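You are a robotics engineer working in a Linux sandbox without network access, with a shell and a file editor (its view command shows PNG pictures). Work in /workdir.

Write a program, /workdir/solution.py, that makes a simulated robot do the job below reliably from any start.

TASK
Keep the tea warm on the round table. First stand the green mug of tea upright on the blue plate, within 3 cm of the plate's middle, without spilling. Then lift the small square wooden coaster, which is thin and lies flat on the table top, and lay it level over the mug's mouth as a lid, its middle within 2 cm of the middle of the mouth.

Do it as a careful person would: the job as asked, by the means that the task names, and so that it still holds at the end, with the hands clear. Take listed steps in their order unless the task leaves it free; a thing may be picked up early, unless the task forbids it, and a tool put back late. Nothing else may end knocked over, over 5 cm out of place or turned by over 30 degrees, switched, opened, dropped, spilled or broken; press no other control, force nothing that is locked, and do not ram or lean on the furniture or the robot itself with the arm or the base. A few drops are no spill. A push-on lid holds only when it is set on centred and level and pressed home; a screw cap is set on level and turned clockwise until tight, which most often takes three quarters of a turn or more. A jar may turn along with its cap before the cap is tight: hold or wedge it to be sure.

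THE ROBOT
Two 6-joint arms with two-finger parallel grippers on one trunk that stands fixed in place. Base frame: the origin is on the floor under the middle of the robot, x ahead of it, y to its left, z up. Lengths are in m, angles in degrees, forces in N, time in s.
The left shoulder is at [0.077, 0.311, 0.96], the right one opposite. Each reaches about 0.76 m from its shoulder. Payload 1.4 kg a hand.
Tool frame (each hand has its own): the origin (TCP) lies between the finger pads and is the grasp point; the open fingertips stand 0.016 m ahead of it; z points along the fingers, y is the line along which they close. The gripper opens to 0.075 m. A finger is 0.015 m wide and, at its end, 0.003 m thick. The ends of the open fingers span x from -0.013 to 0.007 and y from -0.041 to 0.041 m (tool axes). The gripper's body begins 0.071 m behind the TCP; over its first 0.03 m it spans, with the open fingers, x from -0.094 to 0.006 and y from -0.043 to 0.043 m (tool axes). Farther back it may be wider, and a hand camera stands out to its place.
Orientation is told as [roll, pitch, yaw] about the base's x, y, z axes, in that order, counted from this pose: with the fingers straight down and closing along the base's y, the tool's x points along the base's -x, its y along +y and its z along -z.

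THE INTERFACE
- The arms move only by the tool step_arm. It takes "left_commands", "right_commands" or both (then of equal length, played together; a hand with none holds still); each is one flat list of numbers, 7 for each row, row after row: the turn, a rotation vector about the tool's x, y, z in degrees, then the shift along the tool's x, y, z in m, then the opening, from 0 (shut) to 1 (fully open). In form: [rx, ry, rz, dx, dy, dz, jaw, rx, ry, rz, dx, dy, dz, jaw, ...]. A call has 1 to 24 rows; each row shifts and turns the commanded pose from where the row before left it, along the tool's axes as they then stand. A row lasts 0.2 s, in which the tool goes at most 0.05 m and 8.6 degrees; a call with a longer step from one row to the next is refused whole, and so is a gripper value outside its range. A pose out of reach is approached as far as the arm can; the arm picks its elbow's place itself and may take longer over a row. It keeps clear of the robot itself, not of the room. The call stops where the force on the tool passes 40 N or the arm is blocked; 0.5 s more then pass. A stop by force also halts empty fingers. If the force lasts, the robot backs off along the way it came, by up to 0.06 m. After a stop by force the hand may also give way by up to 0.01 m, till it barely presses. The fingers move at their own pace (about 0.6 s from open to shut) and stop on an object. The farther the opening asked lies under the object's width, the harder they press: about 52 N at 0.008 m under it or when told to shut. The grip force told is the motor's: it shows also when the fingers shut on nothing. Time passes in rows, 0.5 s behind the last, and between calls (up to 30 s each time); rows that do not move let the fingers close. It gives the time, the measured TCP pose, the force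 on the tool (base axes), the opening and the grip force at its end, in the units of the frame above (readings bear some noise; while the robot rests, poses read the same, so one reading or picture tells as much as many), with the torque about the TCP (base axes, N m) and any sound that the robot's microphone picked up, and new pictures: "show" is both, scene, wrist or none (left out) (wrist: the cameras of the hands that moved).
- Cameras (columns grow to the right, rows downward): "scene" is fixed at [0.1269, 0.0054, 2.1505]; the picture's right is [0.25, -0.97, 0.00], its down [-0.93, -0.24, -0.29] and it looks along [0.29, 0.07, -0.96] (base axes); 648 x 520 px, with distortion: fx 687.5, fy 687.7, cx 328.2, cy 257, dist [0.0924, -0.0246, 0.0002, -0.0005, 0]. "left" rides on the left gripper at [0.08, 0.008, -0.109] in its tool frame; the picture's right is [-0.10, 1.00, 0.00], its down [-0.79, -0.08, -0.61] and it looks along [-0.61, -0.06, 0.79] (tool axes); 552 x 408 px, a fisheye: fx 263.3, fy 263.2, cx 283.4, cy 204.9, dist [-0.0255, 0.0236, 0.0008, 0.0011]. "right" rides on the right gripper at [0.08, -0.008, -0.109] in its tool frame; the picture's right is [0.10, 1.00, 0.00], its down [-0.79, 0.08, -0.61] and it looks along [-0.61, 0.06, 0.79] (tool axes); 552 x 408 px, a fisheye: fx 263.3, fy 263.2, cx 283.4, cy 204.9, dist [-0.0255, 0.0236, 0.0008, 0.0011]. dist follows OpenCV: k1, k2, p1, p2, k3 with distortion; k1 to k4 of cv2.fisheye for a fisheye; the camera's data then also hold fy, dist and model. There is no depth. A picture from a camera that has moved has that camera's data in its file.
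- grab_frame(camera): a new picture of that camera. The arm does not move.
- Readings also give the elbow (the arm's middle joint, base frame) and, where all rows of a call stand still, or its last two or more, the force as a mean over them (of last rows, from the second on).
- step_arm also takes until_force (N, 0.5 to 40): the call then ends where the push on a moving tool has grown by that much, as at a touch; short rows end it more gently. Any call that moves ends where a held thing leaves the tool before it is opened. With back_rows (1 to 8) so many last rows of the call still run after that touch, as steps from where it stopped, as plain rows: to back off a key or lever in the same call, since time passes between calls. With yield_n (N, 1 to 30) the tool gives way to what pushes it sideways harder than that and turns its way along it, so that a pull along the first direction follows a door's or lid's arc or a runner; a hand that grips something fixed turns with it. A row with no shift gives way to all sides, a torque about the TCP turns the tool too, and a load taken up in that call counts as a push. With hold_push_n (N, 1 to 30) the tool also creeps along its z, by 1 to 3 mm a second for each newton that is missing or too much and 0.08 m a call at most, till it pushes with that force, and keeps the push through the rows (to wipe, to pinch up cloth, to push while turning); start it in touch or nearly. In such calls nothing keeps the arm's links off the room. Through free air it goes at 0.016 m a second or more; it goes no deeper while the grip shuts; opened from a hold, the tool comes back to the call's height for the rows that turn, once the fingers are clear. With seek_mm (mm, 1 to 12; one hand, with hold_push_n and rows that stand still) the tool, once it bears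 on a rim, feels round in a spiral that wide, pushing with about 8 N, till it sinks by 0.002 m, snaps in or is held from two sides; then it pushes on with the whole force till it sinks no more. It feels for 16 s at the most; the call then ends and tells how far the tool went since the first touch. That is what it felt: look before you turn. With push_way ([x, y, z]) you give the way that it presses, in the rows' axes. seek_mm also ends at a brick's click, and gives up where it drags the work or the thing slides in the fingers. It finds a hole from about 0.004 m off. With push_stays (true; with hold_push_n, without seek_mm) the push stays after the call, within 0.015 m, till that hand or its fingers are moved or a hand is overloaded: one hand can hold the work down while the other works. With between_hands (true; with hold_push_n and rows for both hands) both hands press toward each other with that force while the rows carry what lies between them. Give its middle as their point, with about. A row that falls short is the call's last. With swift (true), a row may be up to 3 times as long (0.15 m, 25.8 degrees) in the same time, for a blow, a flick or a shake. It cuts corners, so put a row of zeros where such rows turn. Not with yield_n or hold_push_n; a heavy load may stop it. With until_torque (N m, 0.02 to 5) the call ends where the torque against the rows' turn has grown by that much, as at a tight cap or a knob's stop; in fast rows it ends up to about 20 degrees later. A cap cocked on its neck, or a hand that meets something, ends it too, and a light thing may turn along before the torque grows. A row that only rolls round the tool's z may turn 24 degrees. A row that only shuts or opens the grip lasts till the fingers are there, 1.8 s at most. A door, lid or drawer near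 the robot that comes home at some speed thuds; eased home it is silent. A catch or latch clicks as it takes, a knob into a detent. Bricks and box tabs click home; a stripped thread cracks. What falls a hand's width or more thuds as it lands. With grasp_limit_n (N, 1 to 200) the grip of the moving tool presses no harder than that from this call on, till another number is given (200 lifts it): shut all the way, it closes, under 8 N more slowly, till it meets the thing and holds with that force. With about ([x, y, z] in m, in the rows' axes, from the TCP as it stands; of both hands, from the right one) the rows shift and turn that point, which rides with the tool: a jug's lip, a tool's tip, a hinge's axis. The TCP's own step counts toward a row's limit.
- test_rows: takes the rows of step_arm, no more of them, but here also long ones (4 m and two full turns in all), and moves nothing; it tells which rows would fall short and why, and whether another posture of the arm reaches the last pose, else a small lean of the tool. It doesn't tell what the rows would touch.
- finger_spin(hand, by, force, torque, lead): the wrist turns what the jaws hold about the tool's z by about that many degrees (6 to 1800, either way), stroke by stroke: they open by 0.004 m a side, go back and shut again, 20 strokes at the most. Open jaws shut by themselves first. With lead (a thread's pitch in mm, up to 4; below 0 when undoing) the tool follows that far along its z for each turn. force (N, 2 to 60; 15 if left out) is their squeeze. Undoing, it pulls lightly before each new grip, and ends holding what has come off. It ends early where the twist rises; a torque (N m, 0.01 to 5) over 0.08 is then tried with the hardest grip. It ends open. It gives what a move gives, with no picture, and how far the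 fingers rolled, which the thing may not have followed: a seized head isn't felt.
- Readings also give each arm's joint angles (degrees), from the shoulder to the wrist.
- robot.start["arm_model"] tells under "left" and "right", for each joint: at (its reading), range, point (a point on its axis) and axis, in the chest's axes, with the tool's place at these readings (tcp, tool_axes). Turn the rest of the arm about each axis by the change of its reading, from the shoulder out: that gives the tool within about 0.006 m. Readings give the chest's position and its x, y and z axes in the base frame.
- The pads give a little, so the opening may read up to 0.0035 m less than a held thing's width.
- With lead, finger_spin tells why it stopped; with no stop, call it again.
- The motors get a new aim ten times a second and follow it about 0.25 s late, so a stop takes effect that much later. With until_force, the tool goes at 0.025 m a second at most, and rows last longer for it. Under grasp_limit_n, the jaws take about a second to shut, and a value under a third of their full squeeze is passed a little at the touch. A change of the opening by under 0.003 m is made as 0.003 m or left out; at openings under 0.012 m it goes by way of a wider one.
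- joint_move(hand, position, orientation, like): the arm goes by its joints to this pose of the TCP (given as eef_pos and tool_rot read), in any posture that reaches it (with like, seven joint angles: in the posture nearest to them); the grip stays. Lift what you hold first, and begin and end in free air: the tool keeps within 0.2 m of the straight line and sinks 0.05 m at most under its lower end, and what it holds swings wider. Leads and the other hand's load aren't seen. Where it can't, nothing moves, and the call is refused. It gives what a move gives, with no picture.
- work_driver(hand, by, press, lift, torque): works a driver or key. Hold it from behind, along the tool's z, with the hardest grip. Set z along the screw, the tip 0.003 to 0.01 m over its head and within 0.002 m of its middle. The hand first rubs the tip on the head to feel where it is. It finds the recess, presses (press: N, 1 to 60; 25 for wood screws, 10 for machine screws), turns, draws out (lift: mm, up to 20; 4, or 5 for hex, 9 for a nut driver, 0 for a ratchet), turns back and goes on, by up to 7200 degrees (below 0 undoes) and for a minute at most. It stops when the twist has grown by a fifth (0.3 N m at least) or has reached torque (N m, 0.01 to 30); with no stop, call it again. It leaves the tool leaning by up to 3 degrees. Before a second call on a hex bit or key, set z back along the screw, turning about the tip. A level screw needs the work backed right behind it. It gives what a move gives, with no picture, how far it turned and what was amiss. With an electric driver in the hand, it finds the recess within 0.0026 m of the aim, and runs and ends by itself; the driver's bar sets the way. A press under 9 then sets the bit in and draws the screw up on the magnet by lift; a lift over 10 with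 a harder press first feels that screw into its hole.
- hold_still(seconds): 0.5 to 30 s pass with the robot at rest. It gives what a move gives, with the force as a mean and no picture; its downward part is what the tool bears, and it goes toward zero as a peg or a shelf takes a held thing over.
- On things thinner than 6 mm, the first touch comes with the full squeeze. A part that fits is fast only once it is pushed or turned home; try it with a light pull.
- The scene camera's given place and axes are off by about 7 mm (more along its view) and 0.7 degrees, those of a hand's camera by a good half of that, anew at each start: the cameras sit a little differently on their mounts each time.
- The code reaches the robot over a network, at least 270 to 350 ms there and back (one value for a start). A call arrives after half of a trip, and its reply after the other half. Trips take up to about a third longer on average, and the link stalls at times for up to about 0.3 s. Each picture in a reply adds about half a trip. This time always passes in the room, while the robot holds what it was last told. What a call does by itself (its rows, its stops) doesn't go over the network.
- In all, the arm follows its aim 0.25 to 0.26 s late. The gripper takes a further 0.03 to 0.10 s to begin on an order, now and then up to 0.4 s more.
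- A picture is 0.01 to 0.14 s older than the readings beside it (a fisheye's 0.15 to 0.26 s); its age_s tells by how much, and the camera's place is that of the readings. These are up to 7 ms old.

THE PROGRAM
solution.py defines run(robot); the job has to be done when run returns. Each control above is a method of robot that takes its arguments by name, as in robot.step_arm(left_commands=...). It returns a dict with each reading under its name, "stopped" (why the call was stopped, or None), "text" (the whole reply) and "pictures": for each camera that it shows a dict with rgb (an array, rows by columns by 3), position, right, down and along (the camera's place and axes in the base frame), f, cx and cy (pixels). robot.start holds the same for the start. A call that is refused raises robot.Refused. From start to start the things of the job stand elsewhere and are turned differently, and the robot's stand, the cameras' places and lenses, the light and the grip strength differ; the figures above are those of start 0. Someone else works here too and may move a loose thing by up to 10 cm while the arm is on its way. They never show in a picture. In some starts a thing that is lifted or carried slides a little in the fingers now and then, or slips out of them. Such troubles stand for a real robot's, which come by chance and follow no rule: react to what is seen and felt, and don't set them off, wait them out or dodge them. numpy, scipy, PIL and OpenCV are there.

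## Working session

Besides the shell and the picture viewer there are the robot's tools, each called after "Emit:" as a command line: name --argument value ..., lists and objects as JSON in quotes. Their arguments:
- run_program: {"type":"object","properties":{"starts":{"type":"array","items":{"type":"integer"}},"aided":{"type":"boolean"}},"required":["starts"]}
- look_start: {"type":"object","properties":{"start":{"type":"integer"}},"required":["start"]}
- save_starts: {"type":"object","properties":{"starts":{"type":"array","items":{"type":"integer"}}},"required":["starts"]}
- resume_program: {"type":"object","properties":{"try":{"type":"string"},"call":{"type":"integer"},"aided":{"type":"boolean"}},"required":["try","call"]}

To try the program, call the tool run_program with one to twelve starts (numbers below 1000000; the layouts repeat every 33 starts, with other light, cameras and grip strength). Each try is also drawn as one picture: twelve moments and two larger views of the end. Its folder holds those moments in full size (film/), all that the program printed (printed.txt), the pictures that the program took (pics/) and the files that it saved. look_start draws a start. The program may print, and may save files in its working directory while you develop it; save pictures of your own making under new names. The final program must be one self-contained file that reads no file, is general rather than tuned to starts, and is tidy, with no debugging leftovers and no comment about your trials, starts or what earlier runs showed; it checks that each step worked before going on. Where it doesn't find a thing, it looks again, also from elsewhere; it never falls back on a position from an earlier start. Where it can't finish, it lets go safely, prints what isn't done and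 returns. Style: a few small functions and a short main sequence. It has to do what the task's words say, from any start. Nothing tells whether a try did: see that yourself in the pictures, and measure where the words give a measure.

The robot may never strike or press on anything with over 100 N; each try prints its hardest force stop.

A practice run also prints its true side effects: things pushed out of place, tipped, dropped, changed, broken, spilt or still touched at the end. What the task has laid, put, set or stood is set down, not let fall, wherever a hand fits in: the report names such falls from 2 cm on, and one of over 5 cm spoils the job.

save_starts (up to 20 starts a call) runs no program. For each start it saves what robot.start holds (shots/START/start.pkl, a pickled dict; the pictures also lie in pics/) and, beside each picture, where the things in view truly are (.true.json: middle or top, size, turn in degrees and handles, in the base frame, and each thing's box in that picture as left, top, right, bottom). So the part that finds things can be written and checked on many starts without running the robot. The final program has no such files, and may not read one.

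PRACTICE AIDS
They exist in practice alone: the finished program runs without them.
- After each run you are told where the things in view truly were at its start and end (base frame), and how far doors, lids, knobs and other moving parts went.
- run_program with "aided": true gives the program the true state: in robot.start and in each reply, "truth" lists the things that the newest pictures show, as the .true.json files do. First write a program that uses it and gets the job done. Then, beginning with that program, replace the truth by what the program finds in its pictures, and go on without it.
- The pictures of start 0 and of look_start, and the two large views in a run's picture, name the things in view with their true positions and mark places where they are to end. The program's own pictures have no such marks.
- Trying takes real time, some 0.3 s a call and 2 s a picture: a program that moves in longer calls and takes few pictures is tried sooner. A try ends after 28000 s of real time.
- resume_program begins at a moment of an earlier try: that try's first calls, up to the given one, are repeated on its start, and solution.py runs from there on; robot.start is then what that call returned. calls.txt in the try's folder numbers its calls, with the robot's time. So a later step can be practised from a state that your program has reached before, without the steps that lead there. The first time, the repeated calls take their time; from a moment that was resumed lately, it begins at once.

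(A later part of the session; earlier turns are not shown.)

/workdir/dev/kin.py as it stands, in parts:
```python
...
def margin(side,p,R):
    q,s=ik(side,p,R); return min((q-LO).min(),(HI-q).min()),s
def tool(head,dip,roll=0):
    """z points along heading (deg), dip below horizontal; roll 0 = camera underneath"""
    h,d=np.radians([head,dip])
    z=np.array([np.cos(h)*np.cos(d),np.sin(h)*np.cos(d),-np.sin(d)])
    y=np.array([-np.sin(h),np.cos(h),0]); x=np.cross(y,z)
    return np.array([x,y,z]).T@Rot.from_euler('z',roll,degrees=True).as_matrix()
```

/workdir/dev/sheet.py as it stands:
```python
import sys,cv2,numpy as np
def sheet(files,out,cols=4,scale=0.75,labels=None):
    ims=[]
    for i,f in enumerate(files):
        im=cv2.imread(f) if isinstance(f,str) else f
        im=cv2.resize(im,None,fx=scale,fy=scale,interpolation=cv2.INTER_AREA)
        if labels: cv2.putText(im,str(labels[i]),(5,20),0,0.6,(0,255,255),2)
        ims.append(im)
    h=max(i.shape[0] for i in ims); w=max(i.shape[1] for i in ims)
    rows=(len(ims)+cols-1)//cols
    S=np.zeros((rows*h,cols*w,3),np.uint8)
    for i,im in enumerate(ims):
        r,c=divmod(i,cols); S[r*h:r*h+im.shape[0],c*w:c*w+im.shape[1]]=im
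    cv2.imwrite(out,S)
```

```bash
cd /workdir; cat > dev/t3.py <<'E'
import sys; sys.path.insert(0,'dev')
from geo import *; from kin import *
np.set_printoptions(precision=3,suppress=True,linewidth=200)
for ex in (0.365,0.43,0.49):
  C=np.array([ex+0.587,-0.03])
  for y in (-0.12,-0.2,-0.3,-0.4):
    a=np.arcsin((y-C[1])/0.587); n=np.array([np.cos(a),-np.sin(a)]) # inward
    e=C-0.587*n; nh=np.degrees(np.arctan2(n[1],n[0]))
    for side in ('left','right'):
      s=''
      for rel in (-45,-30,-15,0,15,30,45):
        best=[]
        for roll in (90,-90):
          R=tool(nh+rel,0,roll); p=np.r_[e-0.03*n,0.783]
          mg,sl=margin(side,p,R); best.append('%4.0f'%mg if sl>0.005 else ' far')
        s+=' %s/%s'%tuple(best)
      print(ex,y,e,'nh %3.0f'%nh,side[0],s)
print('place')
for pl in [(0.491,-0.047),(0.491,0.054),(0.55,0),(0.62,-0.1),(0.67,0.04),(0.73,-0.082)]:
  for side in ('left','right'):
    s=''
    for h in range(-90,91,15):
      R=tool(h,0,90 if side=='right' else -90); p=np.r_[pl,0.882]-0.06*R[:,2]
      mg,sl=margin(side,p,R); s+='%5.0f'%mg if sl>0.005 else '  far'
    print(pl,side[0],s)
print(tool(0,0,90))
E
python3 dev/t3.py
```

```text
0.365 -0.12 [ 0.372 -0.12 ] nh   9 l    -8/ -18    1/ -14   10/  -8    3/   1  far/ far  far/ far  far/ far
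0.365 -0.12 [ 0.372 -0.12 ] nh   9 r  -181/-160  -47/ -24  -58/ -35  -66/ -47  -66/ -59  -59/ -66  -48/ -66
0.365 -0.2 [ 0.39 -0.2 ] nh  17 l    16/   2   25/   8  far/  12  far/ far  far/ far  far/ far  far/ far
0.365 -0.2 [ 0.39 -0.2 ] nh  17 r   -58/ -34  -69/ -46  -73/ -59  -69/ -69  -59/ -73  -46/ -69  -34/ -58
0.365 -0.3 [ 0.431 -0.3  ] nh  27 l   far/  23  far/ far  far/ far  far/ far  far/ far  far/ far  far/ far
0.365 -0.3 [ 0.431 -0.3  ] nh  27 r   -63/ -50  -60/ -59  -51/ -63  -39/ -60  -28/ -50  -17/ -39 -152/-174
0.365 -0.4 [ 0.496 -0.4  ] nh  39 l   far/ far  far/ far  far/ far  far/ far  far/ far  far/ far  far/ far
0.365 -0.4 [ 0.496 -0.4  ] nh  39 r   -31/ -37  -23/ -36  -13/ -31   -3/ -22  far/-159  far/-145  far/ far
0.43 -0.12 [ 0.437 -0.12 ] nh   9 l    -2/  -9    5/  -7   15/  -2   10/   6  far/ far  far/ far  far/ far
0.43 -0.12 [ 0.437 -0.12 ] nh   9 r   -26/  -6  -36/ -16  -45/ -26  -49/ -37  -47/ -45  -40/ -49  -31/ -47
0.43 -0.2 [ 0.455 -0.2  ] nh  17 l    21/   9   25/  14  far/  19  far/   2  far/ far  far/ far  far/ far
0.43 -0.2 [ 0.455 -0.2  ] nh  17 r   -43/ -22  -50/ -33  -52/ -43  -48/ -51  -40/ -52  -29/ -48  -18/ -39
0.43 -0.3 [ 0.496 -0.3  ] nh  27 l   far/ far  far/ far  far/ far  far/ far  far/ far  far/ far  far/ far
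0.43 -0.3 [ 0.496 -0.3  ] nh  27 r   -43/ -33  -41/ -40  -34/ -43  -24/ -41  -14/ -34   -4/ -24  far/-160
0.43 -0.4 [ 0.561 -0.4  ] nh  39 l   far/ far  far/ far  far/ far  far/ far  far/ far  far/ far  far/ far
0.43 -0.4 [ 0.561 -0.4  ] nh  39 r   -17/ -21  -10/ -21   -1/ -17    9/ -10    0/  -1  far/ far  far/ far
0.49 -0.12 [ 0.497 -0.12 ] nh   9 l     4/  -0   12/   0   21/   5   16/  12  far/   2  far/ far  far/ far
0.49 -0.12 [ 0.497 -0.12 ] nh   9 r   -17/   3  -25/  -7  -32/ -17  -34/ -26  -31/ -32  -25/ -34  -16/ -31
0.49 -0.2 [ 0.515 -0.2  ] nh  17 l    28/  17   16/  21  far/  25  far/ far  far/ far  far/ far  far/ far
0.49 -0.2 [ 0.515 -0.2  ] nh  17 r   -29/ -12  -35/ -21  -36/ -29  -32/ -35  -24/ -36  -15/ -32   -5/ -24
0.49 -0.3 [ 0.556 -0.3  ] nh  27 l   far/ far  far/ far  far/ far  far/ far  far/ far  far/ far  far/ far
0.49 -0.3 [ 0.556 -0.3  ] nh  27 r   -27/ -19  -26/ -25  -20/ -27  -12/ -25   -2/ -20    8/ -11  far/-143
0.49 -0.4 [ 0.621 -0.4  ] nh  39 l   far/ far  far/ far  far/ far  far/ far  far/ far  far/ far  far/ far
0.49 -0.4 [ 0.621 -0.4  ] nh  39 r    -5/  -8    1/  -8   10/  -5   18/   2    4/   5  far/ far  far/ far
place
(0.491, -0.047) l    12   12    2   -6   -9   -7   -1    9  far  far  far  far  far
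(0.491, -0.047) r   far  far  far -123    1   -6  -16  -21  -19  -12   -2    9    1
(0.491, 0.054) l     0    9   -2  -13  -20  -22  -17   -8    2 -127  far  far  far
(0.491, 0.054) r   far  far  far  far  far   10    1   -6   -8   -5    2   12   13
(0.55, 0) l     6   21   10    2   -4   -4   -0    8    4  far  far  far  far
(0.55, 0) r   far  far  far  far    4    8   -0   -4   -4    2   10   21    6
(0.62, -0.1) l   far   28   28   21   17   18   23   21    4  far  far  far  far
(0.62, -0.1) r   far  far  far    1   13    5   -0   -0    4   12   22   10  far
(0.67, 0.04) l   far   16   28   23   15   12   14   19   17    0  far  far  far
(0.67, 0.04) r   far  far  far  far   11   28   22   19   20   26   28  far  far
(0.73, -0.082) l   far  far  far   28   28   28   28   28  far  far  far  far  far
(0.73, -0.082) r   far  far  far    7   25   25   21   21   26   28   28  far  far
[[ 0.  0.  1.]
 [ 1.  0.  0.]
 [-0.  1.  0.]]
```

```bash
cd /workdir; cat > dev/base.py <<'E'
import numpy as np, cv2, pickle
from scipy.spatial.transform import Rotation as Rot
np.set_printoptions(precision=4,suppress=True,linewidth=200)
UP=np.array([0,0,1.])
DOWN=np.diag([-1.,1,-1])
def rot_of(rpy): return Rot.from_euler('xyz',rpy,degrees=True).as_matrix()@DOWN
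LO=np.array([-148,-88,2,-88,2,-118.]); HI=np.array([173,118,175,88,178,118.])
def ik(side,p,R):
    sg=1 if side=='left' else -1
    w=p-0.1663*R[:,2]-0.044*R[:,0]-np.array([0.06,0.3*sg,0.96])
    az=np.arctan2(w[1],w[0]); e=np.array([np.cos(az),np.sin(az),0]); n=np.array([-np.sin(az),np.cos(az),0])
    z=R[:,2]; yaw=np.arcsin(np.clip(z@n,-1,1)); dip=np.arctan2(-z[2],z@e)
    r=np.hypot(w[0],w[1])-0.02-0.074*np.cos(dip); h=w[2]+0.074*np.sin(dip)
    L1,L2,off=0.264,np.hypot(0.245,0.06),np.arctan2(0.06,0.245)
    d=np.hypot(r,h); slack=L1+L2-d; d=min(d,L1+L2-1e-6)
    a1=np.arccos(np.clip((L1**2+d*d-L2**2)/(2*L1*d),-1,1)); a2=np.arccos(np.clip((L2**2+d*d-L1**2)/(2*L2*d),-1,1))
    ch=np.arctan2(h,r); up=ch+a1; fore=-(ch-a2)+off
    q2=np.pi/2-up; q3=fore+np.pi/2-q2; q4=dip-fore
    x0=-np.sin(dip)*e-np.cos(dip)*np.array([0,0,1]); y0=np.cross(z,x0)
    roll=np.arctan2(R[:,0]@y0,R[:,0]@x0)
    return np.degrees([-sg*az,q2,q3,q4,np.pi/2+sg*yaw,-sg*roll]),slack
def fk(side,q):
    sg=1 if side=='left' else -1
    E=lambda a,d: Rot.from_euler(a,d,degrees=True).as_matrix()
    R=E('z',-sg*q[0]); p=np.array([0.06,0.3*sg,0.96])+R@[0.02,0,0]
    R=R@E('y',q[1]); p=p+R@[0,0,0.264]
    R=R@E('y',q[2]-90); p=p+R@[0.245,0,0.06]
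    R=R@E('y',q[3]); p=p+R@[0.074,0,0]
    R=R@E('z',sg*(q[4]-90))@E('x',-sg*q[5])@E('y',90)
    return p+R@[0.044,0,0.1663],R
def margin(side,p,R):
    q,s=ik(side,p,R); return min((q-LO).min(),(HI-q).min()),s
def tool(head,dip,roll=0):
    h,d=np.radians([head,dip])
    z=np.array([np.cos(h)*np.cos(d),np.sin(h)*np.cos(d),-np.sin(d)])
    y=np.array([-np.sin(h),np.cos(h),0]); x=np.cross(y,z)
    return np.array([x,y,z]).T@Rot.from_euler('z',roll,degrees=True).as_matrix()
class Hand:
    log=[]
    def __init__(s,robot,side):
        s.robot,s.side,s.r=robot,side,robot.start; s.jaw=s.r[side+'_opening']/0.075; s.jaw=min(s.jaw,1)
    @property
    def p(s): return np.array(s.r[s.side+'_eef_pos'])
    @property
    def R(s): return rot_of(s.r[s.side+'_tool_rot'])
    def play(s,poses,tag='',show='none',rest=0,**kw):
        rows=[]; p,R=s.p,s.R
        for p1,R1 in poses:
            rows.append([*Rot.from_matrix(R.T@R1).as_rotvec(degrees=True),*(R.T@(p1-p)),s.jaw]); p,R=p1,R1
        rows+=[[0]*6+[s.jaw]]*rest
        for k in range(0,len(rows),24):
            last=k+24>=len(rows)
            s.r=s.robot.step_arm(**{s.side+'_commands':[float(v) for r in rows[k:k+24] for v in r]},show=show if last else 'none',**kw)
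            if s.r['stopped']: break
        print('%-10s'%tag,s.side[0],'t=%.1f'%s.r['time'],'p',s.p,'err',((s.p-p)*1000).round(1),Rot.from_matrix(s.R@R.T).as_rotvec(degrees=True).round(1),'F',s.r[s.side+'_wrist_force'],'op',s.r[s.side+'_opening'],s.r[s.side+'_grip_force'],s.r['stopped'] or '')
        Hand.log.append((tag,s.side,s.r)); return s.r
    def line(s,p,R=None,step=0.03,turn=7,**kw):
        R=s.R if R is None else R; v=Rot.from_matrix(R@s.R.T).as_rotvec()
        n=int(np.ceil(max(np.linalg.norm(p-s.p)/step,np.degrees(np.linalg.norm(v))/turn,1)))
        return s.play([(s.p+(p-s.p)*k/n,Rot.from_rotvec(v*k/n).as_matrix()@s.R) for k in range(1,n+1)],**kw)
    def swing(s,p,R,**kw):
        q0,q1=ik(s.side,s.p,s.R)[0],ik(s.side,p,R)[0]
        for n in range(1,200):
            P=[(s.p,s.R)]+[fk(s.side,q0+(q1-q0)*k/n) for k in range(1,n+1)]
            if all(np.linalg.norm(a[0]-b[0])<0.04 and Rot.from_matrix(a[1].T@b[1]).magnitude()<0.14 for a,b in zip(P,P[1:])): break
        return s.play(P[1:],**kw)
    def grip(s,jaw,rest=4,**kw):
        s.jaw=jaw; return s.play([],rest=rest,**kw)
def dump():
    pickle.dump([(t,sd,dict(r)) for t,sd,r in Hand.log],open('log.pkl','wb'))
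E
cat > dev/e1.py <<'E'
def run(robot):
    try: main(robot)
    finally: dump()
def main(robot):
    T={x['name']:x for x in robot.start['truth']}
    L,Rr=Hand(robot,'left'),Hand(robot,'right')
    m=np.array(T['green mug']['centre'])+[0,0.018,0]; m[2]=0.872
    pl=np.array(T['waffle plate']['top'])
    co=np.array(T['wooden coaster']['centre'])
    head=lambda c,sg: np.degrees(np.arctan2(c[1]-0.3*sg,c[0]-0.06))
    Rr.swing(np.array([0.30,-0.35,0.95]),tool(0,70),tag='park',show='both')
    R=tool(head(m,1),40); g=m+R[:,1]*0.038-UP*0.008
    L.swing(g-R[:,2]*0.10+UP*0.10,R,tag='view1',show='both')
    L.line(g-R[:,2]*0.10+UP*0.10,R,tag='again')
    L.line(g-R[:,2]*0.10+UP*0.10,R,tag='again')
    L.jaw=0.55
    L.line(g+UP*0.07-R[:,2]*0.02,R,tag='view2',show='wrist')
    L.line(g+UP*0.035,R,tag='view3',show='wrist')
    L.line(g,R,step=0.01,tag='down',show='wrist',until_force=12)
    L.line(g,R,step=0.01,tag='again')
    L.grip(0,tag='grip',show='both')
    L.line(g+UP*0.045,R,step=0.01,tag='lift',show='both')
    R2=tool(head(pl,1),40); g2=pl+R2[:,1]*0.038+UP*(0.092-0.008)
    L.line(g2+UP*0.04,R2,step=0.02,tag='carry',show='both')
    L.line(g2+UP*0.02,R2,step=0.01,tag='over')
    for k in range(8):
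        L.line(L.p-UP*0.004,L.R,tag='lower',rest=2)
    L.grip(0.5,tag='open',show='both')
    L.line(L.p+UP*0.07,R2,step=0.015,tag='up',show='both')
    L.swing(np.array([0.33,0.25,0.97]),tool(0,60),tag='park')
    R=tool(head(co,-1),60); Rr.jaw=0
    Rr.swing(co+UP*0.12,R,tag='cview',show='both')
    Rr.line(co+UP*0.04,R,tag='cview2',show='wrist')
    Rr.line(co+UP*0.0,R,step=0.005,until_force=6,tag='touch',show='wrist')
    for k in range(3):
        Rr.line(Rr.p-UP*0.004,Rr.R,tag='press',rest=2)
    Rr.line(Rr.p+[0,0.05,0],Rr.R,step=0.01,tag='drag',show='both')
    Rr.line(Rr.p+[-0.05,0.0,0],Rr.R,step=0.01,tag='drag',show='both')
    Rr.line(Rr.p+UP*0.08,Rr.R,tag='up',show='both')
E
cat dev/base.py dev/e1.py > solution.py; python3 -c "
from solution import *
q=np.array([20,40,70,-20,60,50.])
for s in ('left','right'): print(ik(s,*fk(s,q)))"
```

```text
(array([ 20.,  40.,  70., -20.,  60.,  50.]), np.float64(0.0609003248800411))
(array([ 20.,  40.,  70., -20.,  60.,  50.]), np.float64(0.0609003248800411))
```

Emit:
run_program --starts '[2]' --aided true

```text
start 2: the program ran to its end; ended at 61 s after 32 calls; force stops 0; side effects: coaster was dragged, not carried; picture: runs/003_start2/film.png
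truly, at the start (base frame, m): green mug middle [0.625, 0.204, 0.826], turned -90.0 degrees; waffle plate top [0.577, -0.009, 0.786], turned 129.0 degrees; wooden coaster middle [0.627, -0.217, 0.783], turned 97.0 degrees; side plate middle [0.577, -0.009, 0.79], turned 129.0 degrees
truly, at the end (base frame, m): green mug middle [0.586, -0.02, 0.832], turned -113.0 degrees; waffle plate top [0.577, -0.012, 0.786], turned 129.0 degrees; wooden coaster middle [0.595, -0.216, 0.783], turned 106.0 degrees; side plate middle [0.577, -0.012, 0.79], turned 129.0 degrees; wooden place mat middle [0.976, -0.036, 0.833], turned -92.0 degrees; wooden place mat middle [0.976, -0.036, 0.828], turned -93.0 degrees; wooden place mat middle [0.975, -0.037, 0.817], turned -92.0 degrees; wooden place mat middle [0.976, -0.036, 0.822], turned -92.0 degrees
truly, parts that move: bamboo turntable turns from 0 (shut) to 360 (open) degrees: 0 at the start, 0 to 0 on the way, 0 at the end
    l t=25.6 p [0.6001 0.0237 0.8893] err [ 1.2 -0.4  1.9] [-0.1 -0.1 -0. ] F [0.1, 0.8, -2.2] op 0.0089 50.0 
lower      l t=27.1 p [0.6007 0.0225 0.8871] err [ 0.6 -1.2  1.8] [-0.1 -0.3 -0. ] F [-0.4, 0.6, -2.4] op 0.0089 49.9 
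lower      l t=28.5 p [0.5998 0.0224 0.8819] err [-0.9 -0.1 -1.2] [-0.   0.1 -0.1] F [0.9, 0.4, -1.4] op 0.0089 49.8 
lower      l t=30.0 p [0.6002 0.0225 0.8783] err [0.4 0.1 0.4] [0. 0. 0.] F [-0.5, 0.8, -1.4] op 0.0089 50.2 
lower      l t=31.5 p [0.601  0.0221 0.8749] err [ 0.8 -0.4  0.6] [-0.1 -0.1  0. ] F [-0.1, 0.5, -0.9] op 0.0089 50.3 
lower      l t=32.9 p [0.6026 0.0212 0.8752] err [ 1.6 -0.9  4.3] [-0.3 -0.4 -0. ] F [-2.7, 2.0, -1.0] op 0.0089 50.5 
lower      l t=34.4 p [0.6043 0.0205 0.8753] err [ 1.7 -0.7  4.1] [-0.3 -0.5  0. ] F [-1.5, 0.7, 0.7] op 0.0088 50.2 
lower      l t=35.8 p [0.6064 0.019  0.8758] err [ 2.1 -1.5  4.5] [-0.4 -0.6  0. ] F [1.2, -0.3, 1.2] op 0.0088 50.5 
open       l t=37.7 p [0.6131 0.0137 0.8836] err [ 6.7 -5.3  7.8] [-1.8 -2.2 -0.3] F [-0.3, -1.5, 0.8] op 0.0378 0.1 
up         l t=39.9 p [0.6154 0.0107 0.9667] err [ 2.3 -3.  13.1] [-1.3 -1.8 -0.1] F [0.3, 0.7, -0.1] op 0.0378 0.0 
park       l t=43.3 p [0.3325 0.2509 0.97  ] err [2.5 0.9 0. ] [ 0.4  0.7 -0.7] F [2.9, -0.1, 2.7] op 0.0378 0.1 
cview      r t=46.2 p [ 0.6287 -0.2199  0.9077] err [ 1.7 -2.9  4.7] [ 0.2 -0.9  0.3] F [-14.2, -2.9, -2.8] op 0.0 35.3 
cview2     r t=48.0 p [ 0.6282 -0.2147  0.8313] err [1.2 2.3 8.3] [ 0.2 -0.6 -0.2] F [-4.1, -0.9, 1.3] op 0.0 35.6 
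touch      r t=49.7 p [ 0.6262 -0.2154  0.8192] err [-0.8  1.6 36.2] [ 0.   0.3 -0.2] F [9.8, 1.0, -0.5] op 0.0 35.5 stopped in row 4 (right hand): the force on the tool changed by as much as was asked; the commanded pose now lies on the row's line, as far along as the tool got
press      r t=51.4 p [ 0.6267 -0.2153  0.8184] err [0.5 0.1 3.2] [-0.3 -0.  -0. ] F [-0.7, -0.5, -0.1] op 0.0 35.0 
press      r t=52.8 p [ 0.6266 -0.2152  0.8181] err [-0.1  0.1  3.7] [0. 0. 0.] F [-5.1, -1.4, 0.9] op 0.0 35.3 
press      r t=54.2 p [ 0.6287 -0.2143  0.8186] err [2.1 0.9 4.5] [ 0.1 -0.6  0. ] F [0.1, -0.7, 1.5] op 0.0 35.2 
drag       r t=56.2 p [ 0.6267 -0.1649  0.8142] err [-2.  -0.6 -4.4] [-0.   0.3  0.3] F [-13.9, -4.2, 0.3] op 0.0 35.1 
drag       r t=58.6 p [ 0.5793 -0.1655  0.8091] err [ 2.6 -0.6 -5.1] [ 0.  -0.1 -0.1] F [10.2, 1.8, -1.2] op 0.0 34.8 
up         r t=60.3 p [ 0.5739 -0.1651  0.8807] err [-5.4  0.4 -8.4] [-0.4  1.6  0.1] F [1.3, -0.4, -2.9] op 0.0 34.8
```

```bash
cd /workdir/runs/003_start2; ls . pics film | head -100; head -14 printed.txt; head -20 calls.txt | cut -c1-200
```

```text
.:
calls.txt
film
film.png
log.pkl
pics
printed.txt
solution.py

film:
00_0s.png
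01_2s.png
02_10s.png
03_16s.png
04_22s.png
05_28s.png
06_38s.png
07_40s.png
08_51s.png
09_56s.png
10_60s.png
11_61s.png

pics:
000_left.json
000_left.png
000_right.json
000_right.png
000_scene.json
000_scene.png
001_right.json
001_right.png
001_scene.json
001_scene.png
002_left.json
002_left.png
002_scene.json
002_scene.png
005_left.json
005_left.png
006_left.json
006_left.png
008_left.json
008_left.png
010_left.json
010_left.png
010_scene.json
010_scene.png
011_left.json
011_left.png
011_scene.json
011_scene.png
012_left.json
012_left.png
012_scene.json
012_scene.png
024_left.json
024_left.png
024_scene.json
024_scene.png
025_left.json
025_left.png
025_scene.json
025_scene.png
027_right.json
027_right.png
027_scene.json
027_scene.png
028_right.json
028_right.png
029_right.json
029_right.png
034_right.json
034_right.png
034_scene.json
034_scene.png
035_right.json
035_right.png
035_scene.json
035_scene.png
036_right.json
036_right.png
036_scene.json
036_scene.png
park       r t=2.3 p [ 0.2996 -0.3504  0.9504] err [-0.4 -0.4  0.4] [0.  0.5 0. ] F [3.0, 0.6, 1.6] op 0.075 0.0 
view1      l t=4.9 p [0.5483 0.2691 1.0285] err [-6.  -1.   0.2] [ 0.2 -0.  -0. ] F [-5.7, -1.2, -2.1] op 0.075 0.1 
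again      l t=6.3 p [0.5548 0.2704 1.0264] err [ 0.5  0.3 -1.9] [ 0.2 -0.   0.1] F [-7.9, 0.1, -4.0] op 0.075 0.1 
again      l t=7.4 p [0.5561 0.2696 1.0316] err [ 1.8 -0.5  3.3] [-0.1 -0.4 -0. ] F [-1.6, -0.5, -1.4] op 0.075 0.0 
view2      l t=9.1 p [0.6143 0.2646 0.9461] err [-0.7  2.9 -0.8] [-0.1  0.5 -0.2] F [-6.2, 1.7, -1.5] op 0.041 0.1 
view3      l t=10.5 p [0.6341 0.2588 0.9064] err [ 3.9 -0.8  7.4] [-0.2 -0.9  0.1] F [2.2, 1.2, 2.9] op 0.041 0.1 
down       l t=13.2 p [0.6314 0.2587 0.8642] err [ 1.2 -0.9  0.2] [-0.1  0.   0.1] F [-0.4, 1.5, 4.2] op 0.041 0.0 
again      l t=14.5 p [0.631  0.2596 0.8635] err [ 0.8 -0.  -0.5] [-0.1  0.   0.1] F [3.3, -0.6, 1.4] op 0.041 0.1 
grip       l t=16.4 p [0.6311 0.2565 0.8638] err [ 0.1 -3.1  0.3] [ 0.1 -0.  -0.5] F [-0.1, 0.5, 2.7] op 0.0107 49.8 
lift       l t=18.6 p [0.6162 0.2627 0.8662] err [-14.    3.1 -42.8] [1.  5.1 0.1] F [0.0, 0.0, -6.3] op 0.0089 50.2 
carry      l t=22.3 p [0.5923 0.0356 0.917 ] err [-4.2 12.   7. ] [2.3 0.2 0.7] F [-9.0, 4.6, -6.8] op 0.0089 49.5 
over       l t=24.1 p [0.5989 0.0241 0.8914] err [2.4 0.5 1.4] [0.7 0.2 0.2] F [3.4, -0.9, -2.4] op 0.0089 50.0 
lower      l t=25.6 p [0.6001 0.0237 0.8893] err [ 1.2 -0.4  1.9] [-0.1 -0.1 -0. ] F [0.1, 0.8, -2.2] op 0.0089 50.0 
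lower      l t=27.1 p [0.6007 0.0225 0.8871] err [ 0.6 -1.2  1.8] [-0.1 -0.3 -0. ] F [-0.4, 0.6, -2.4] op 0.0089 49.9 
1 2.3 s step_arm
2 4.9 s step_arm
3 6.3 s step_arm
4 7.4 s step_arm
5 9.1 s step_arm
6 10.5 s step_arm
7 13.2 s step_arm
8 14.5 s step_arm
9 16.4 s step_arm
10 18.6 s step_arm
11 22.3 s step_arm
12 24.1 s step_arm
13 25.6 s step_arm
14 27.1 s step_arm
15 28.5 s step_arm
16 30.0 s step_arm
17 31.5 s step_arm
18 32.9 s step_arm
19 34.4 s step_arm
20 35.8 s step_arm
```

View /workdir/runs/003_start2/film.png

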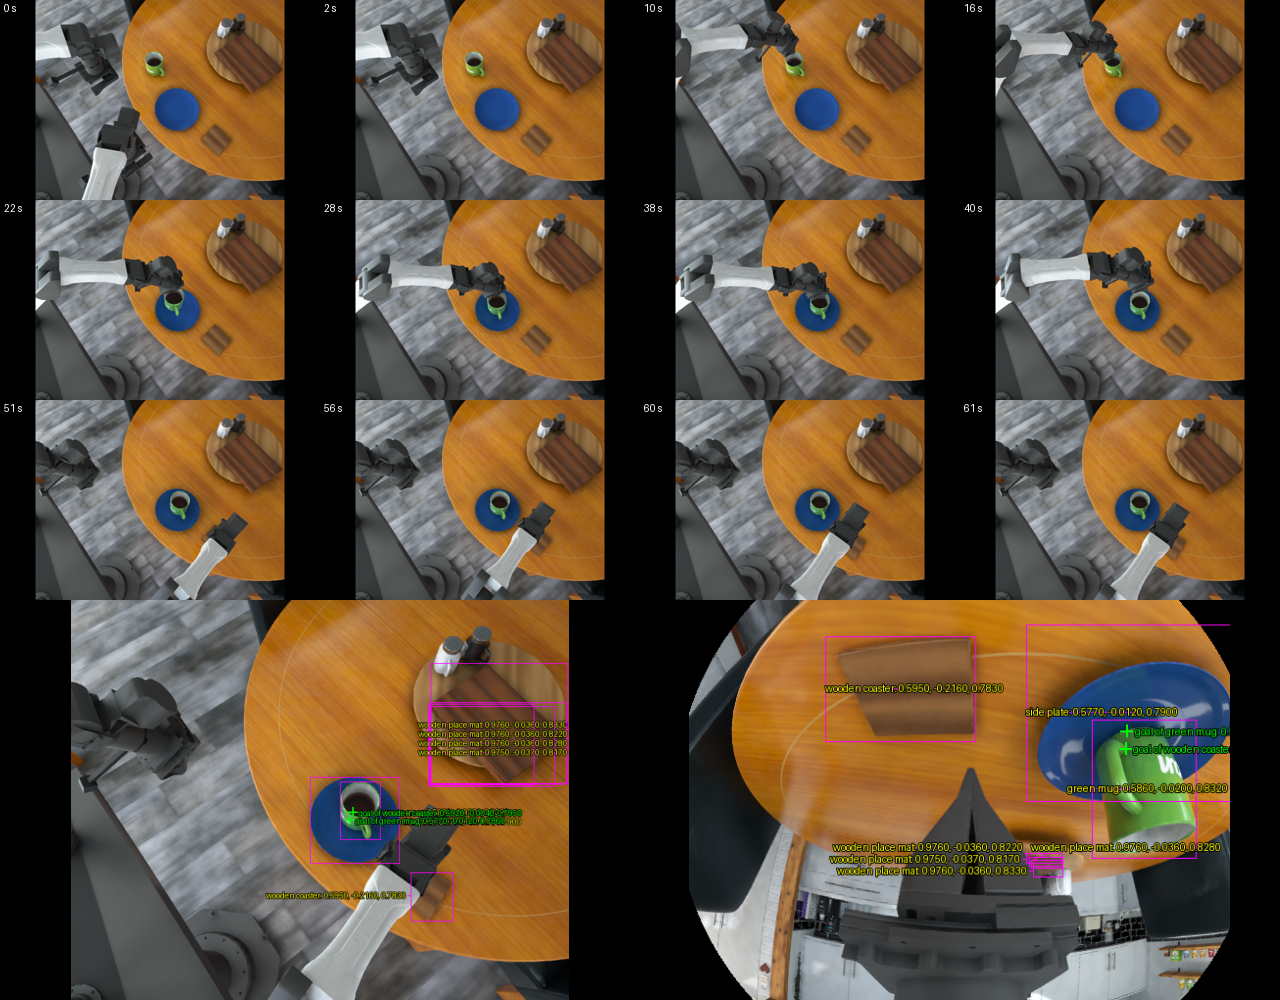

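```bash
cd /workdir; cat > dev/show.py <<'E'
import sys; sys.path.insert(0,'/workdir/dev')
from sheet import *
import glob,os
run=sys.argv[1]; cols=int(os.environ.get('C',4)); sc=float(os.environ.get('S',0.8))
fs=[]
for a in sys.argv[2:]: fs+=sorted(glob.glob(f'{run}/pics/{a}.png'))
ims=[cv2.imread(f) for f in fs]
ims=[i if 'scene' in f else i[::-1,::-1].copy() for i,f in zip(ims,fs)]
sheet(ims,'/workdir/dev/a.png',cols,sc,[os.path.basename(f)[:-4] for f in fs])
E
python3 dev/show.py runs/003_start2 '00[2568]_left' '01*_left' '02*_left' '02[789]_right' '035_right'
```

```text
(no output)
```

View /workdir/dev/a.png

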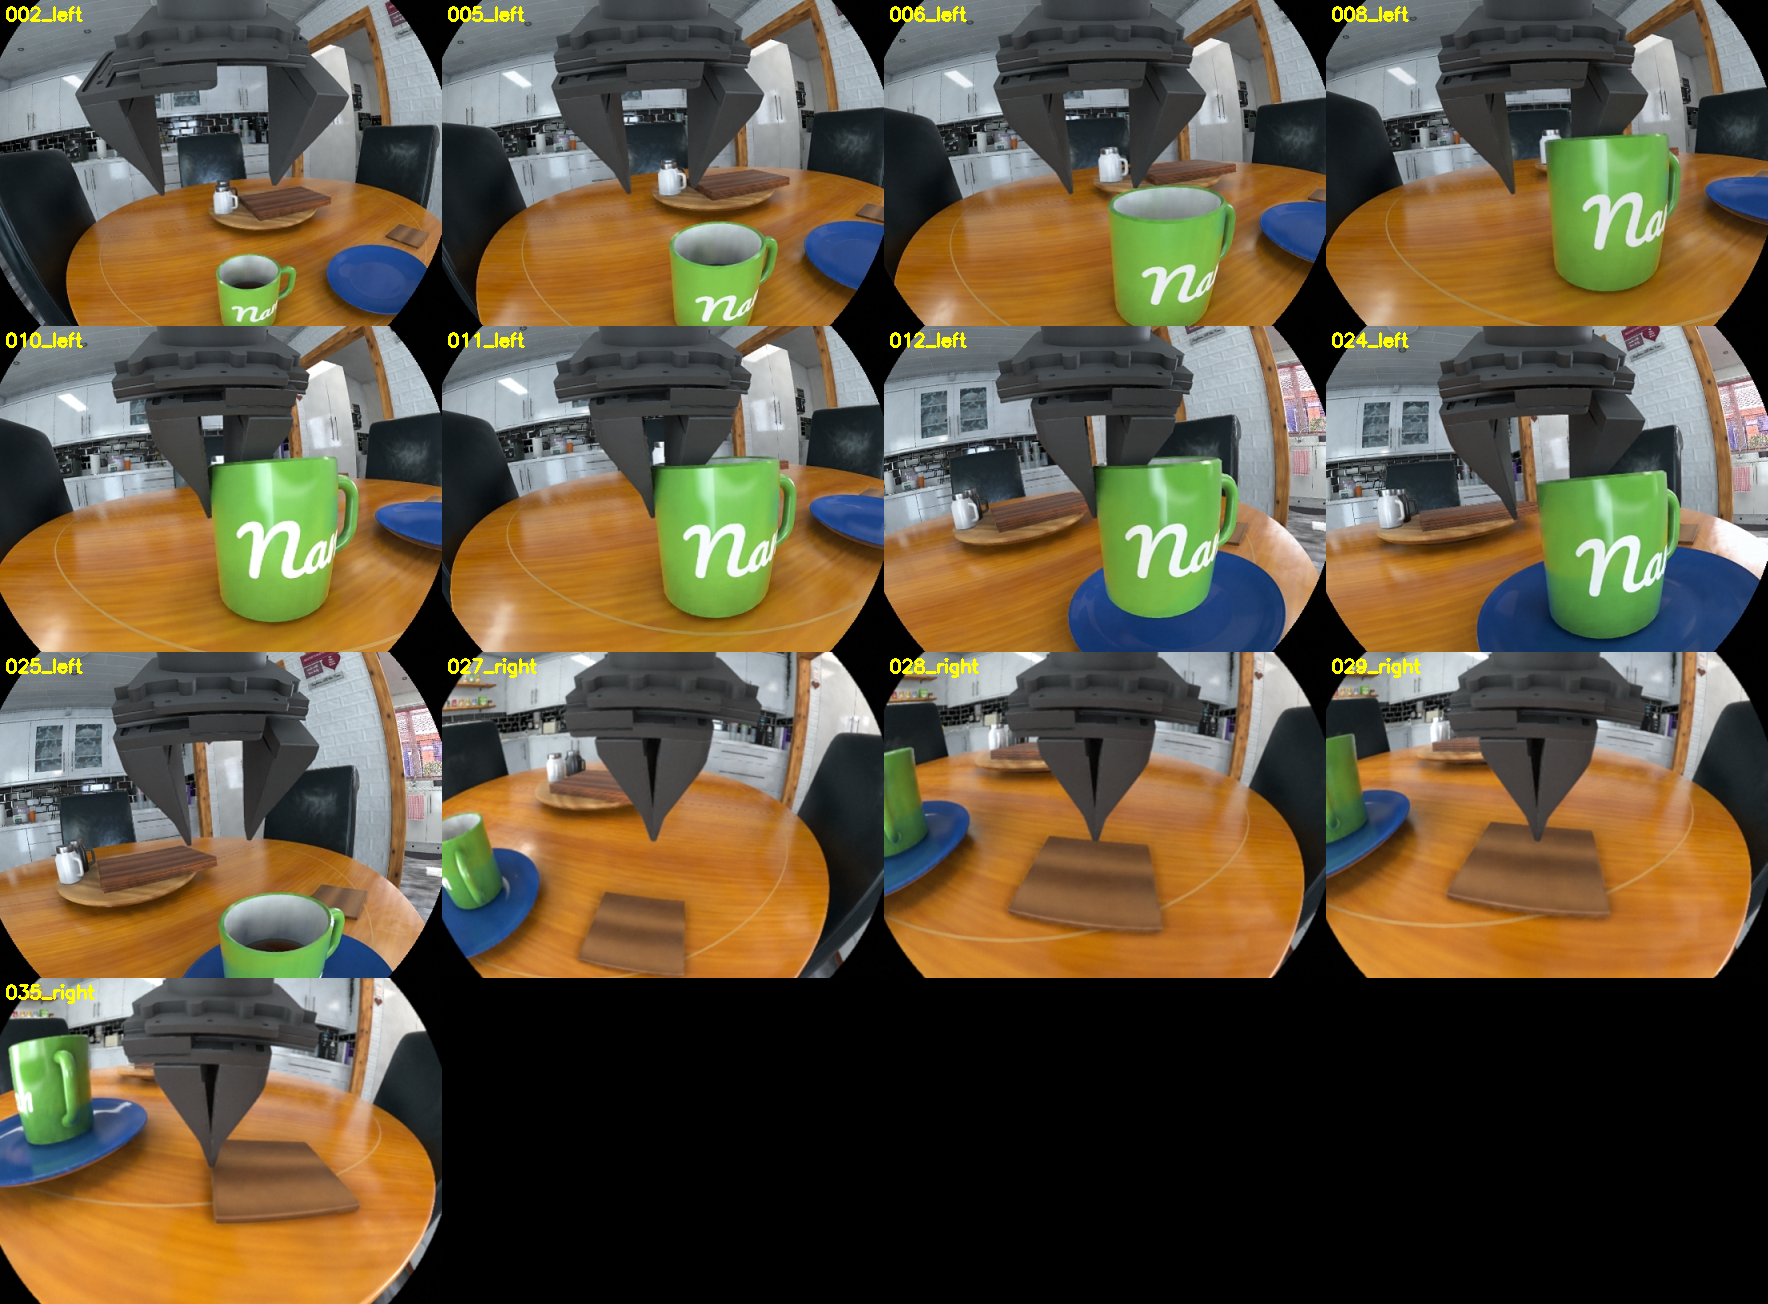

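```bash
cd /workdir; python3 - <<'E'
import re
s=open('dev/base.py').read()
s=s.replace("s.jaw=min(s.jaw,1)\n","s.jaw=min(s.jaw,1); s.cp,s.cR=s.p,s.R\n")
s=s.replace("""        rows=[]; p,R=s.p,s.R
        for p1,R1 in poses:
            rows.append([*Rot.from_matrix(R.T@R1).as_rotvec(degrees=True),*(R.T@(p1-p)),s.jaw]); p,R=p1,R1
""","""        rows=[]; p,R=s.p,s.R; dp,dR=s.cp-s.p,s.cR@s.R.T
        for p,R in poses:
            p1,R1=p+dp,dR@R
            rows.append([*Rot.from_matrix(s.cR.T@R1).as_rotvec(degrees=True),*(s.cR.T@(p1-s.cp)),s.jaw]); s.cp,s.cR=p1,R1
""")
s=s.replace("""'F',s.r""","""'lag',((s.p-s.cp)*1000).round(1),'F',s.r""")
s=s.replace("    def grip(","""    def push(s,d,**kw):
        return s.line(s.p+np.array(d),s.R,**kw)
    def reach(s,p,R,n=2,show='none',**kw):
        for k in range(n): s.line(p,R,show=show if k==n-1 else 'none',**kw)
    def grip(""")
open('dev/base.py','w').write(s)
E
cat > dev/e2.py <<'E'
def run(robot):
    try: main(robot)
    finally: dump()
def main(robot):
    T={x['name']:x for x in robot.start['truth']}
    L,Rr=Hand(robot,'left'),Hand(robot,'right')
    co=np.array(T['wooden coaster']['centre'])
    C=np.array([1.012,0.02,0.783])
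    head=lambda c,sg: np.degrees(np.arctan2(c[1]-0.3*sg,c[0]-0.06))
    R=tool(head(co,-1),60); Rr.jaw=0
    Rr.swing(co+UP*0.12,R,tag='cview',show='both')
    print(Rr.r['text'])
    for k in range(3): Rr.play([],rest=8,tag='still')
    for k in range(6): Rr.push([0,0,-0.003],tag='dn3',show='wrist' if k==5 else 'none')
    for k in range(8): Rr.push([0,0,0.003],tag='up3',show='wrist' if k==7 else 'none')
    for k in range(4): Rr.push([0,0.003,0],tag='y3',show='wrist' if k==3 else 'none')
    for k in range(4): Rr.push([0,-0.003,0],tag='-y3',show='wrist' if k==3 else 'none')
    Rr.reach(co+UP*0.04,R,tag='cview2',show='wrist')
    for k in range(6): Rr.push([0,0,-0.01],tag='press',show='wrist' if k==5 else 'none')
    n=C-co; n/=np.linalg.norm(n); n=np.array([np.cos(0.40),np.sin(0.40),0])
    goal=C-n*(0.587-0.025)
    Rr.push(goal-co,step=0.01,tag='drag',show='both')
    Rr.push([0,0,0.08],tag='up',show='both')
    Rr.swing(np.array([0.30,-0.45,0.98]),tool(-20,70),tag='park',show='scene')
    T={x['name']:x for x in Rr.r['truth']}; print(T['wooden coaster'],goal)
    co=np.array(T['wooden coaster']['centre']); yaw=T['wooden coaster']['yaw']
    cs=[np.radians(yaw+45+90*k) for k in range(4)]; cs=[np.array([np.cos(a),np.sin(a),0]) for a in cs]
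    d=min(cs,key=lambda d:d@n); print(d,n)
    R=tool(np.degrees(0.40)-35,0,-90); g=co+d*0.056-R[:,2]*0.004
    print(ik('left',g,R),ik('left',g-0.05*R[:,2],R),ik('left',g-0.05*R[:,2]+UP*0.06,R))
    L.jaw=0.6
    L.swing(g-0.06*R[:,2]+UP*0.08,R,tag='pview',show='both')
    L.reach(g-0.05*R[:,2]+UP*0.04,R,tag='pview2',show='wrist')
    L.reach(g-0.04*R[:,2]+UP*0.003,R,tag='pview3',show='wrist')
    L.reach(g+UP*0.003,R,step=0.01,tag='in',show='both')
    L.grip(0,tag='grip',show='both')
    L.reach(g+UP*0.03,R,step=0.01,tag='lift',show='both')
    L.reach(g+UP*0.13,R,step=0.02,tag='lift')
    m=np.array(T['green mug']['centre'])+[0,0.018,0]; m[2]=0.875
    off=R.T@(co-g); R2=tool(-50,0,-90); g2=m-R2@off; g2[2]=0.875
    print(ik('left',g2,R2))
    L.line(g2+UP*0.04,R2,step=0.02,tag='carry')
    L.reach(g2+UP*0.035,R2,tag='over',show='both')
    L.reach(g2+UP*0.015,R2,tag='over',show='both')
E
cat dev/base.py dev/e2.py > solution.py
```

```text
(no output)
```

Emit:
run_program --starts '[2]' --aided true

```text
start 2: the program ran to its end; ended at 87 s after 54 calls; force stops 7, the hardest at 45 N; side effects: coaster is still touched; coaster was dragged, not carried; picture: runs/004_start2/film.png
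truly, at the start (base frame, m): green mug middle [0.625, 0.204, 0.826], turned -90.0 degrees; waffle plate top [0.577, -0.009, 0.786], turned 129.0 degrees; wooden coaster middle [0.627, -0.217, 0.783], turned 97.0 degrees; side plate middle [0.577, -0.009, 0.79], turned 129.0 degrees
truly, at the end (base frame, m): green mug middle [0.625, 0.204, 0.826], turned -90.0 degrees; waffle plate top [0.577, -0.009, 0.786], turned 129.0 degrees; wooden coaster middle [0.51, -0.202, 0.783], turned 97.0 degrees; side plate middle [0.577, -0.009, 0.79], turned 129.0 degrees
truly, parts that move: bamboo turntable turns from 0 (shut) to 360 (open) degrees: 0 at the start, 0 to 0 on the way, 0 at the end
 -13.1] F [10.5, -16.9, -16.9] op 0.0354 49.6 
lift       l t=76.8 p [ 0.4686 -0.2506  0.791 ] err [ -3.   -2.3 -22. ] [-5.   2.4 -3.1] lag [ -7.3  -2.6 -35.1] F [5.0, -6.2, -6.7] op 0.0361 1.4 stopped in row 3 (left hand): the force on the tool passed its limit at 40 N (the readings are from after the stop); the commanded pose is now the measured one
lift       l t=78.4 p [ 0.468  -0.2505  0.7905] err [  -3.6   -2.2 -122.5] [-4.7  2.8 -3.3] lag [ -10.9   -4.8 -157.6] F [-3.6, 4.0, -0.4] op 0.0365 1.6 stopped in row 2 (left hand): the force on the tool passed its limit at 45 N (the readings are from after the stop); the commanded pose is now the measured one
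lift       l t=79.7 p [ 0.4681 -0.2498  0.7908] err [  -3.5   -1.5 -122.2] [-5.2  3.2 -3.5] lag [ -14.4   -6.3 -279.8] F [0.5, -1.0, -1.1] op 0.0366 0.7 stopped in row 2 (left hand): the force on the tool passed its limit at 43 N (the readings are from after the stop); the commanded pose is now the measured one
(array([ -8.7724,  58.8056, 106.4857, -75.2913,  31.2276,  90.    ]), np.float64(0.15988419490061706))
carry      l t=81.1 p [ 0.4676 -0.2495  0.7908] err [-100.5 -460.9 -124.2] [-3.8  4.8 33.9] lag [-115.  -467.3 -404. ] F [1.6, -4.6, -3.6] op 0.0364 1.9 stopped in row 2 (left hand): the force on the tool passed its limit at 42 N (the readings are from after the stop); the commanded pose is now the measured one
over       l t=82.3 p [ 0.467  -0.2492  0.7908] err [-101.1 -460.6 -119.2] [-4.   4.9 33.9] lag [-216.1 -927.9 -523.2] F [2.7, -5.3, -4.7] op 0.0363 1.3 stopped in row 2 (left hand): the force on the tool passed its limit at 44 N (the readings are from after the stop); the commanded pose is now the measured one
over       l t=83.5 p [ 0.4643 -0.2504  0.7904] err [-103.8 -461.8 -119.6] [-3.9  5.  33.4] lag [ -319.9 -1389.7  -642.8] F [1.3, -1.6, -2.9] op 0.0409 5.4 stopped in row 2 (left hand): the force on the tool passed its limit at 42 N (the readings are from after the stop); the commanded pose is now the measured one
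over       l t=85.2 p [ 0.4636 -0.25    0.791 ] err [-104.5 -461.4  -99. ] [-4.2  5.1 33.2] lag [ -424.4 -1851.2  -741.8] F [2.6, -3.8, -2.3] op 0.0362 4.3 stopped in row 2 (left hand): the force on the tool passed its limit at 43 N (the readings are from after the stop); the commanded pose is now the measured one
over       l t=86.8 p [ 0.4539 -0.2576  0.7902] err [-114.2 -469.   -99.8] [-4.8  4.  33.7] lag [ -538.6 -2320.2  -841.6] F [25.6, -3.9, -0.9] op 0.0348 50.1
```

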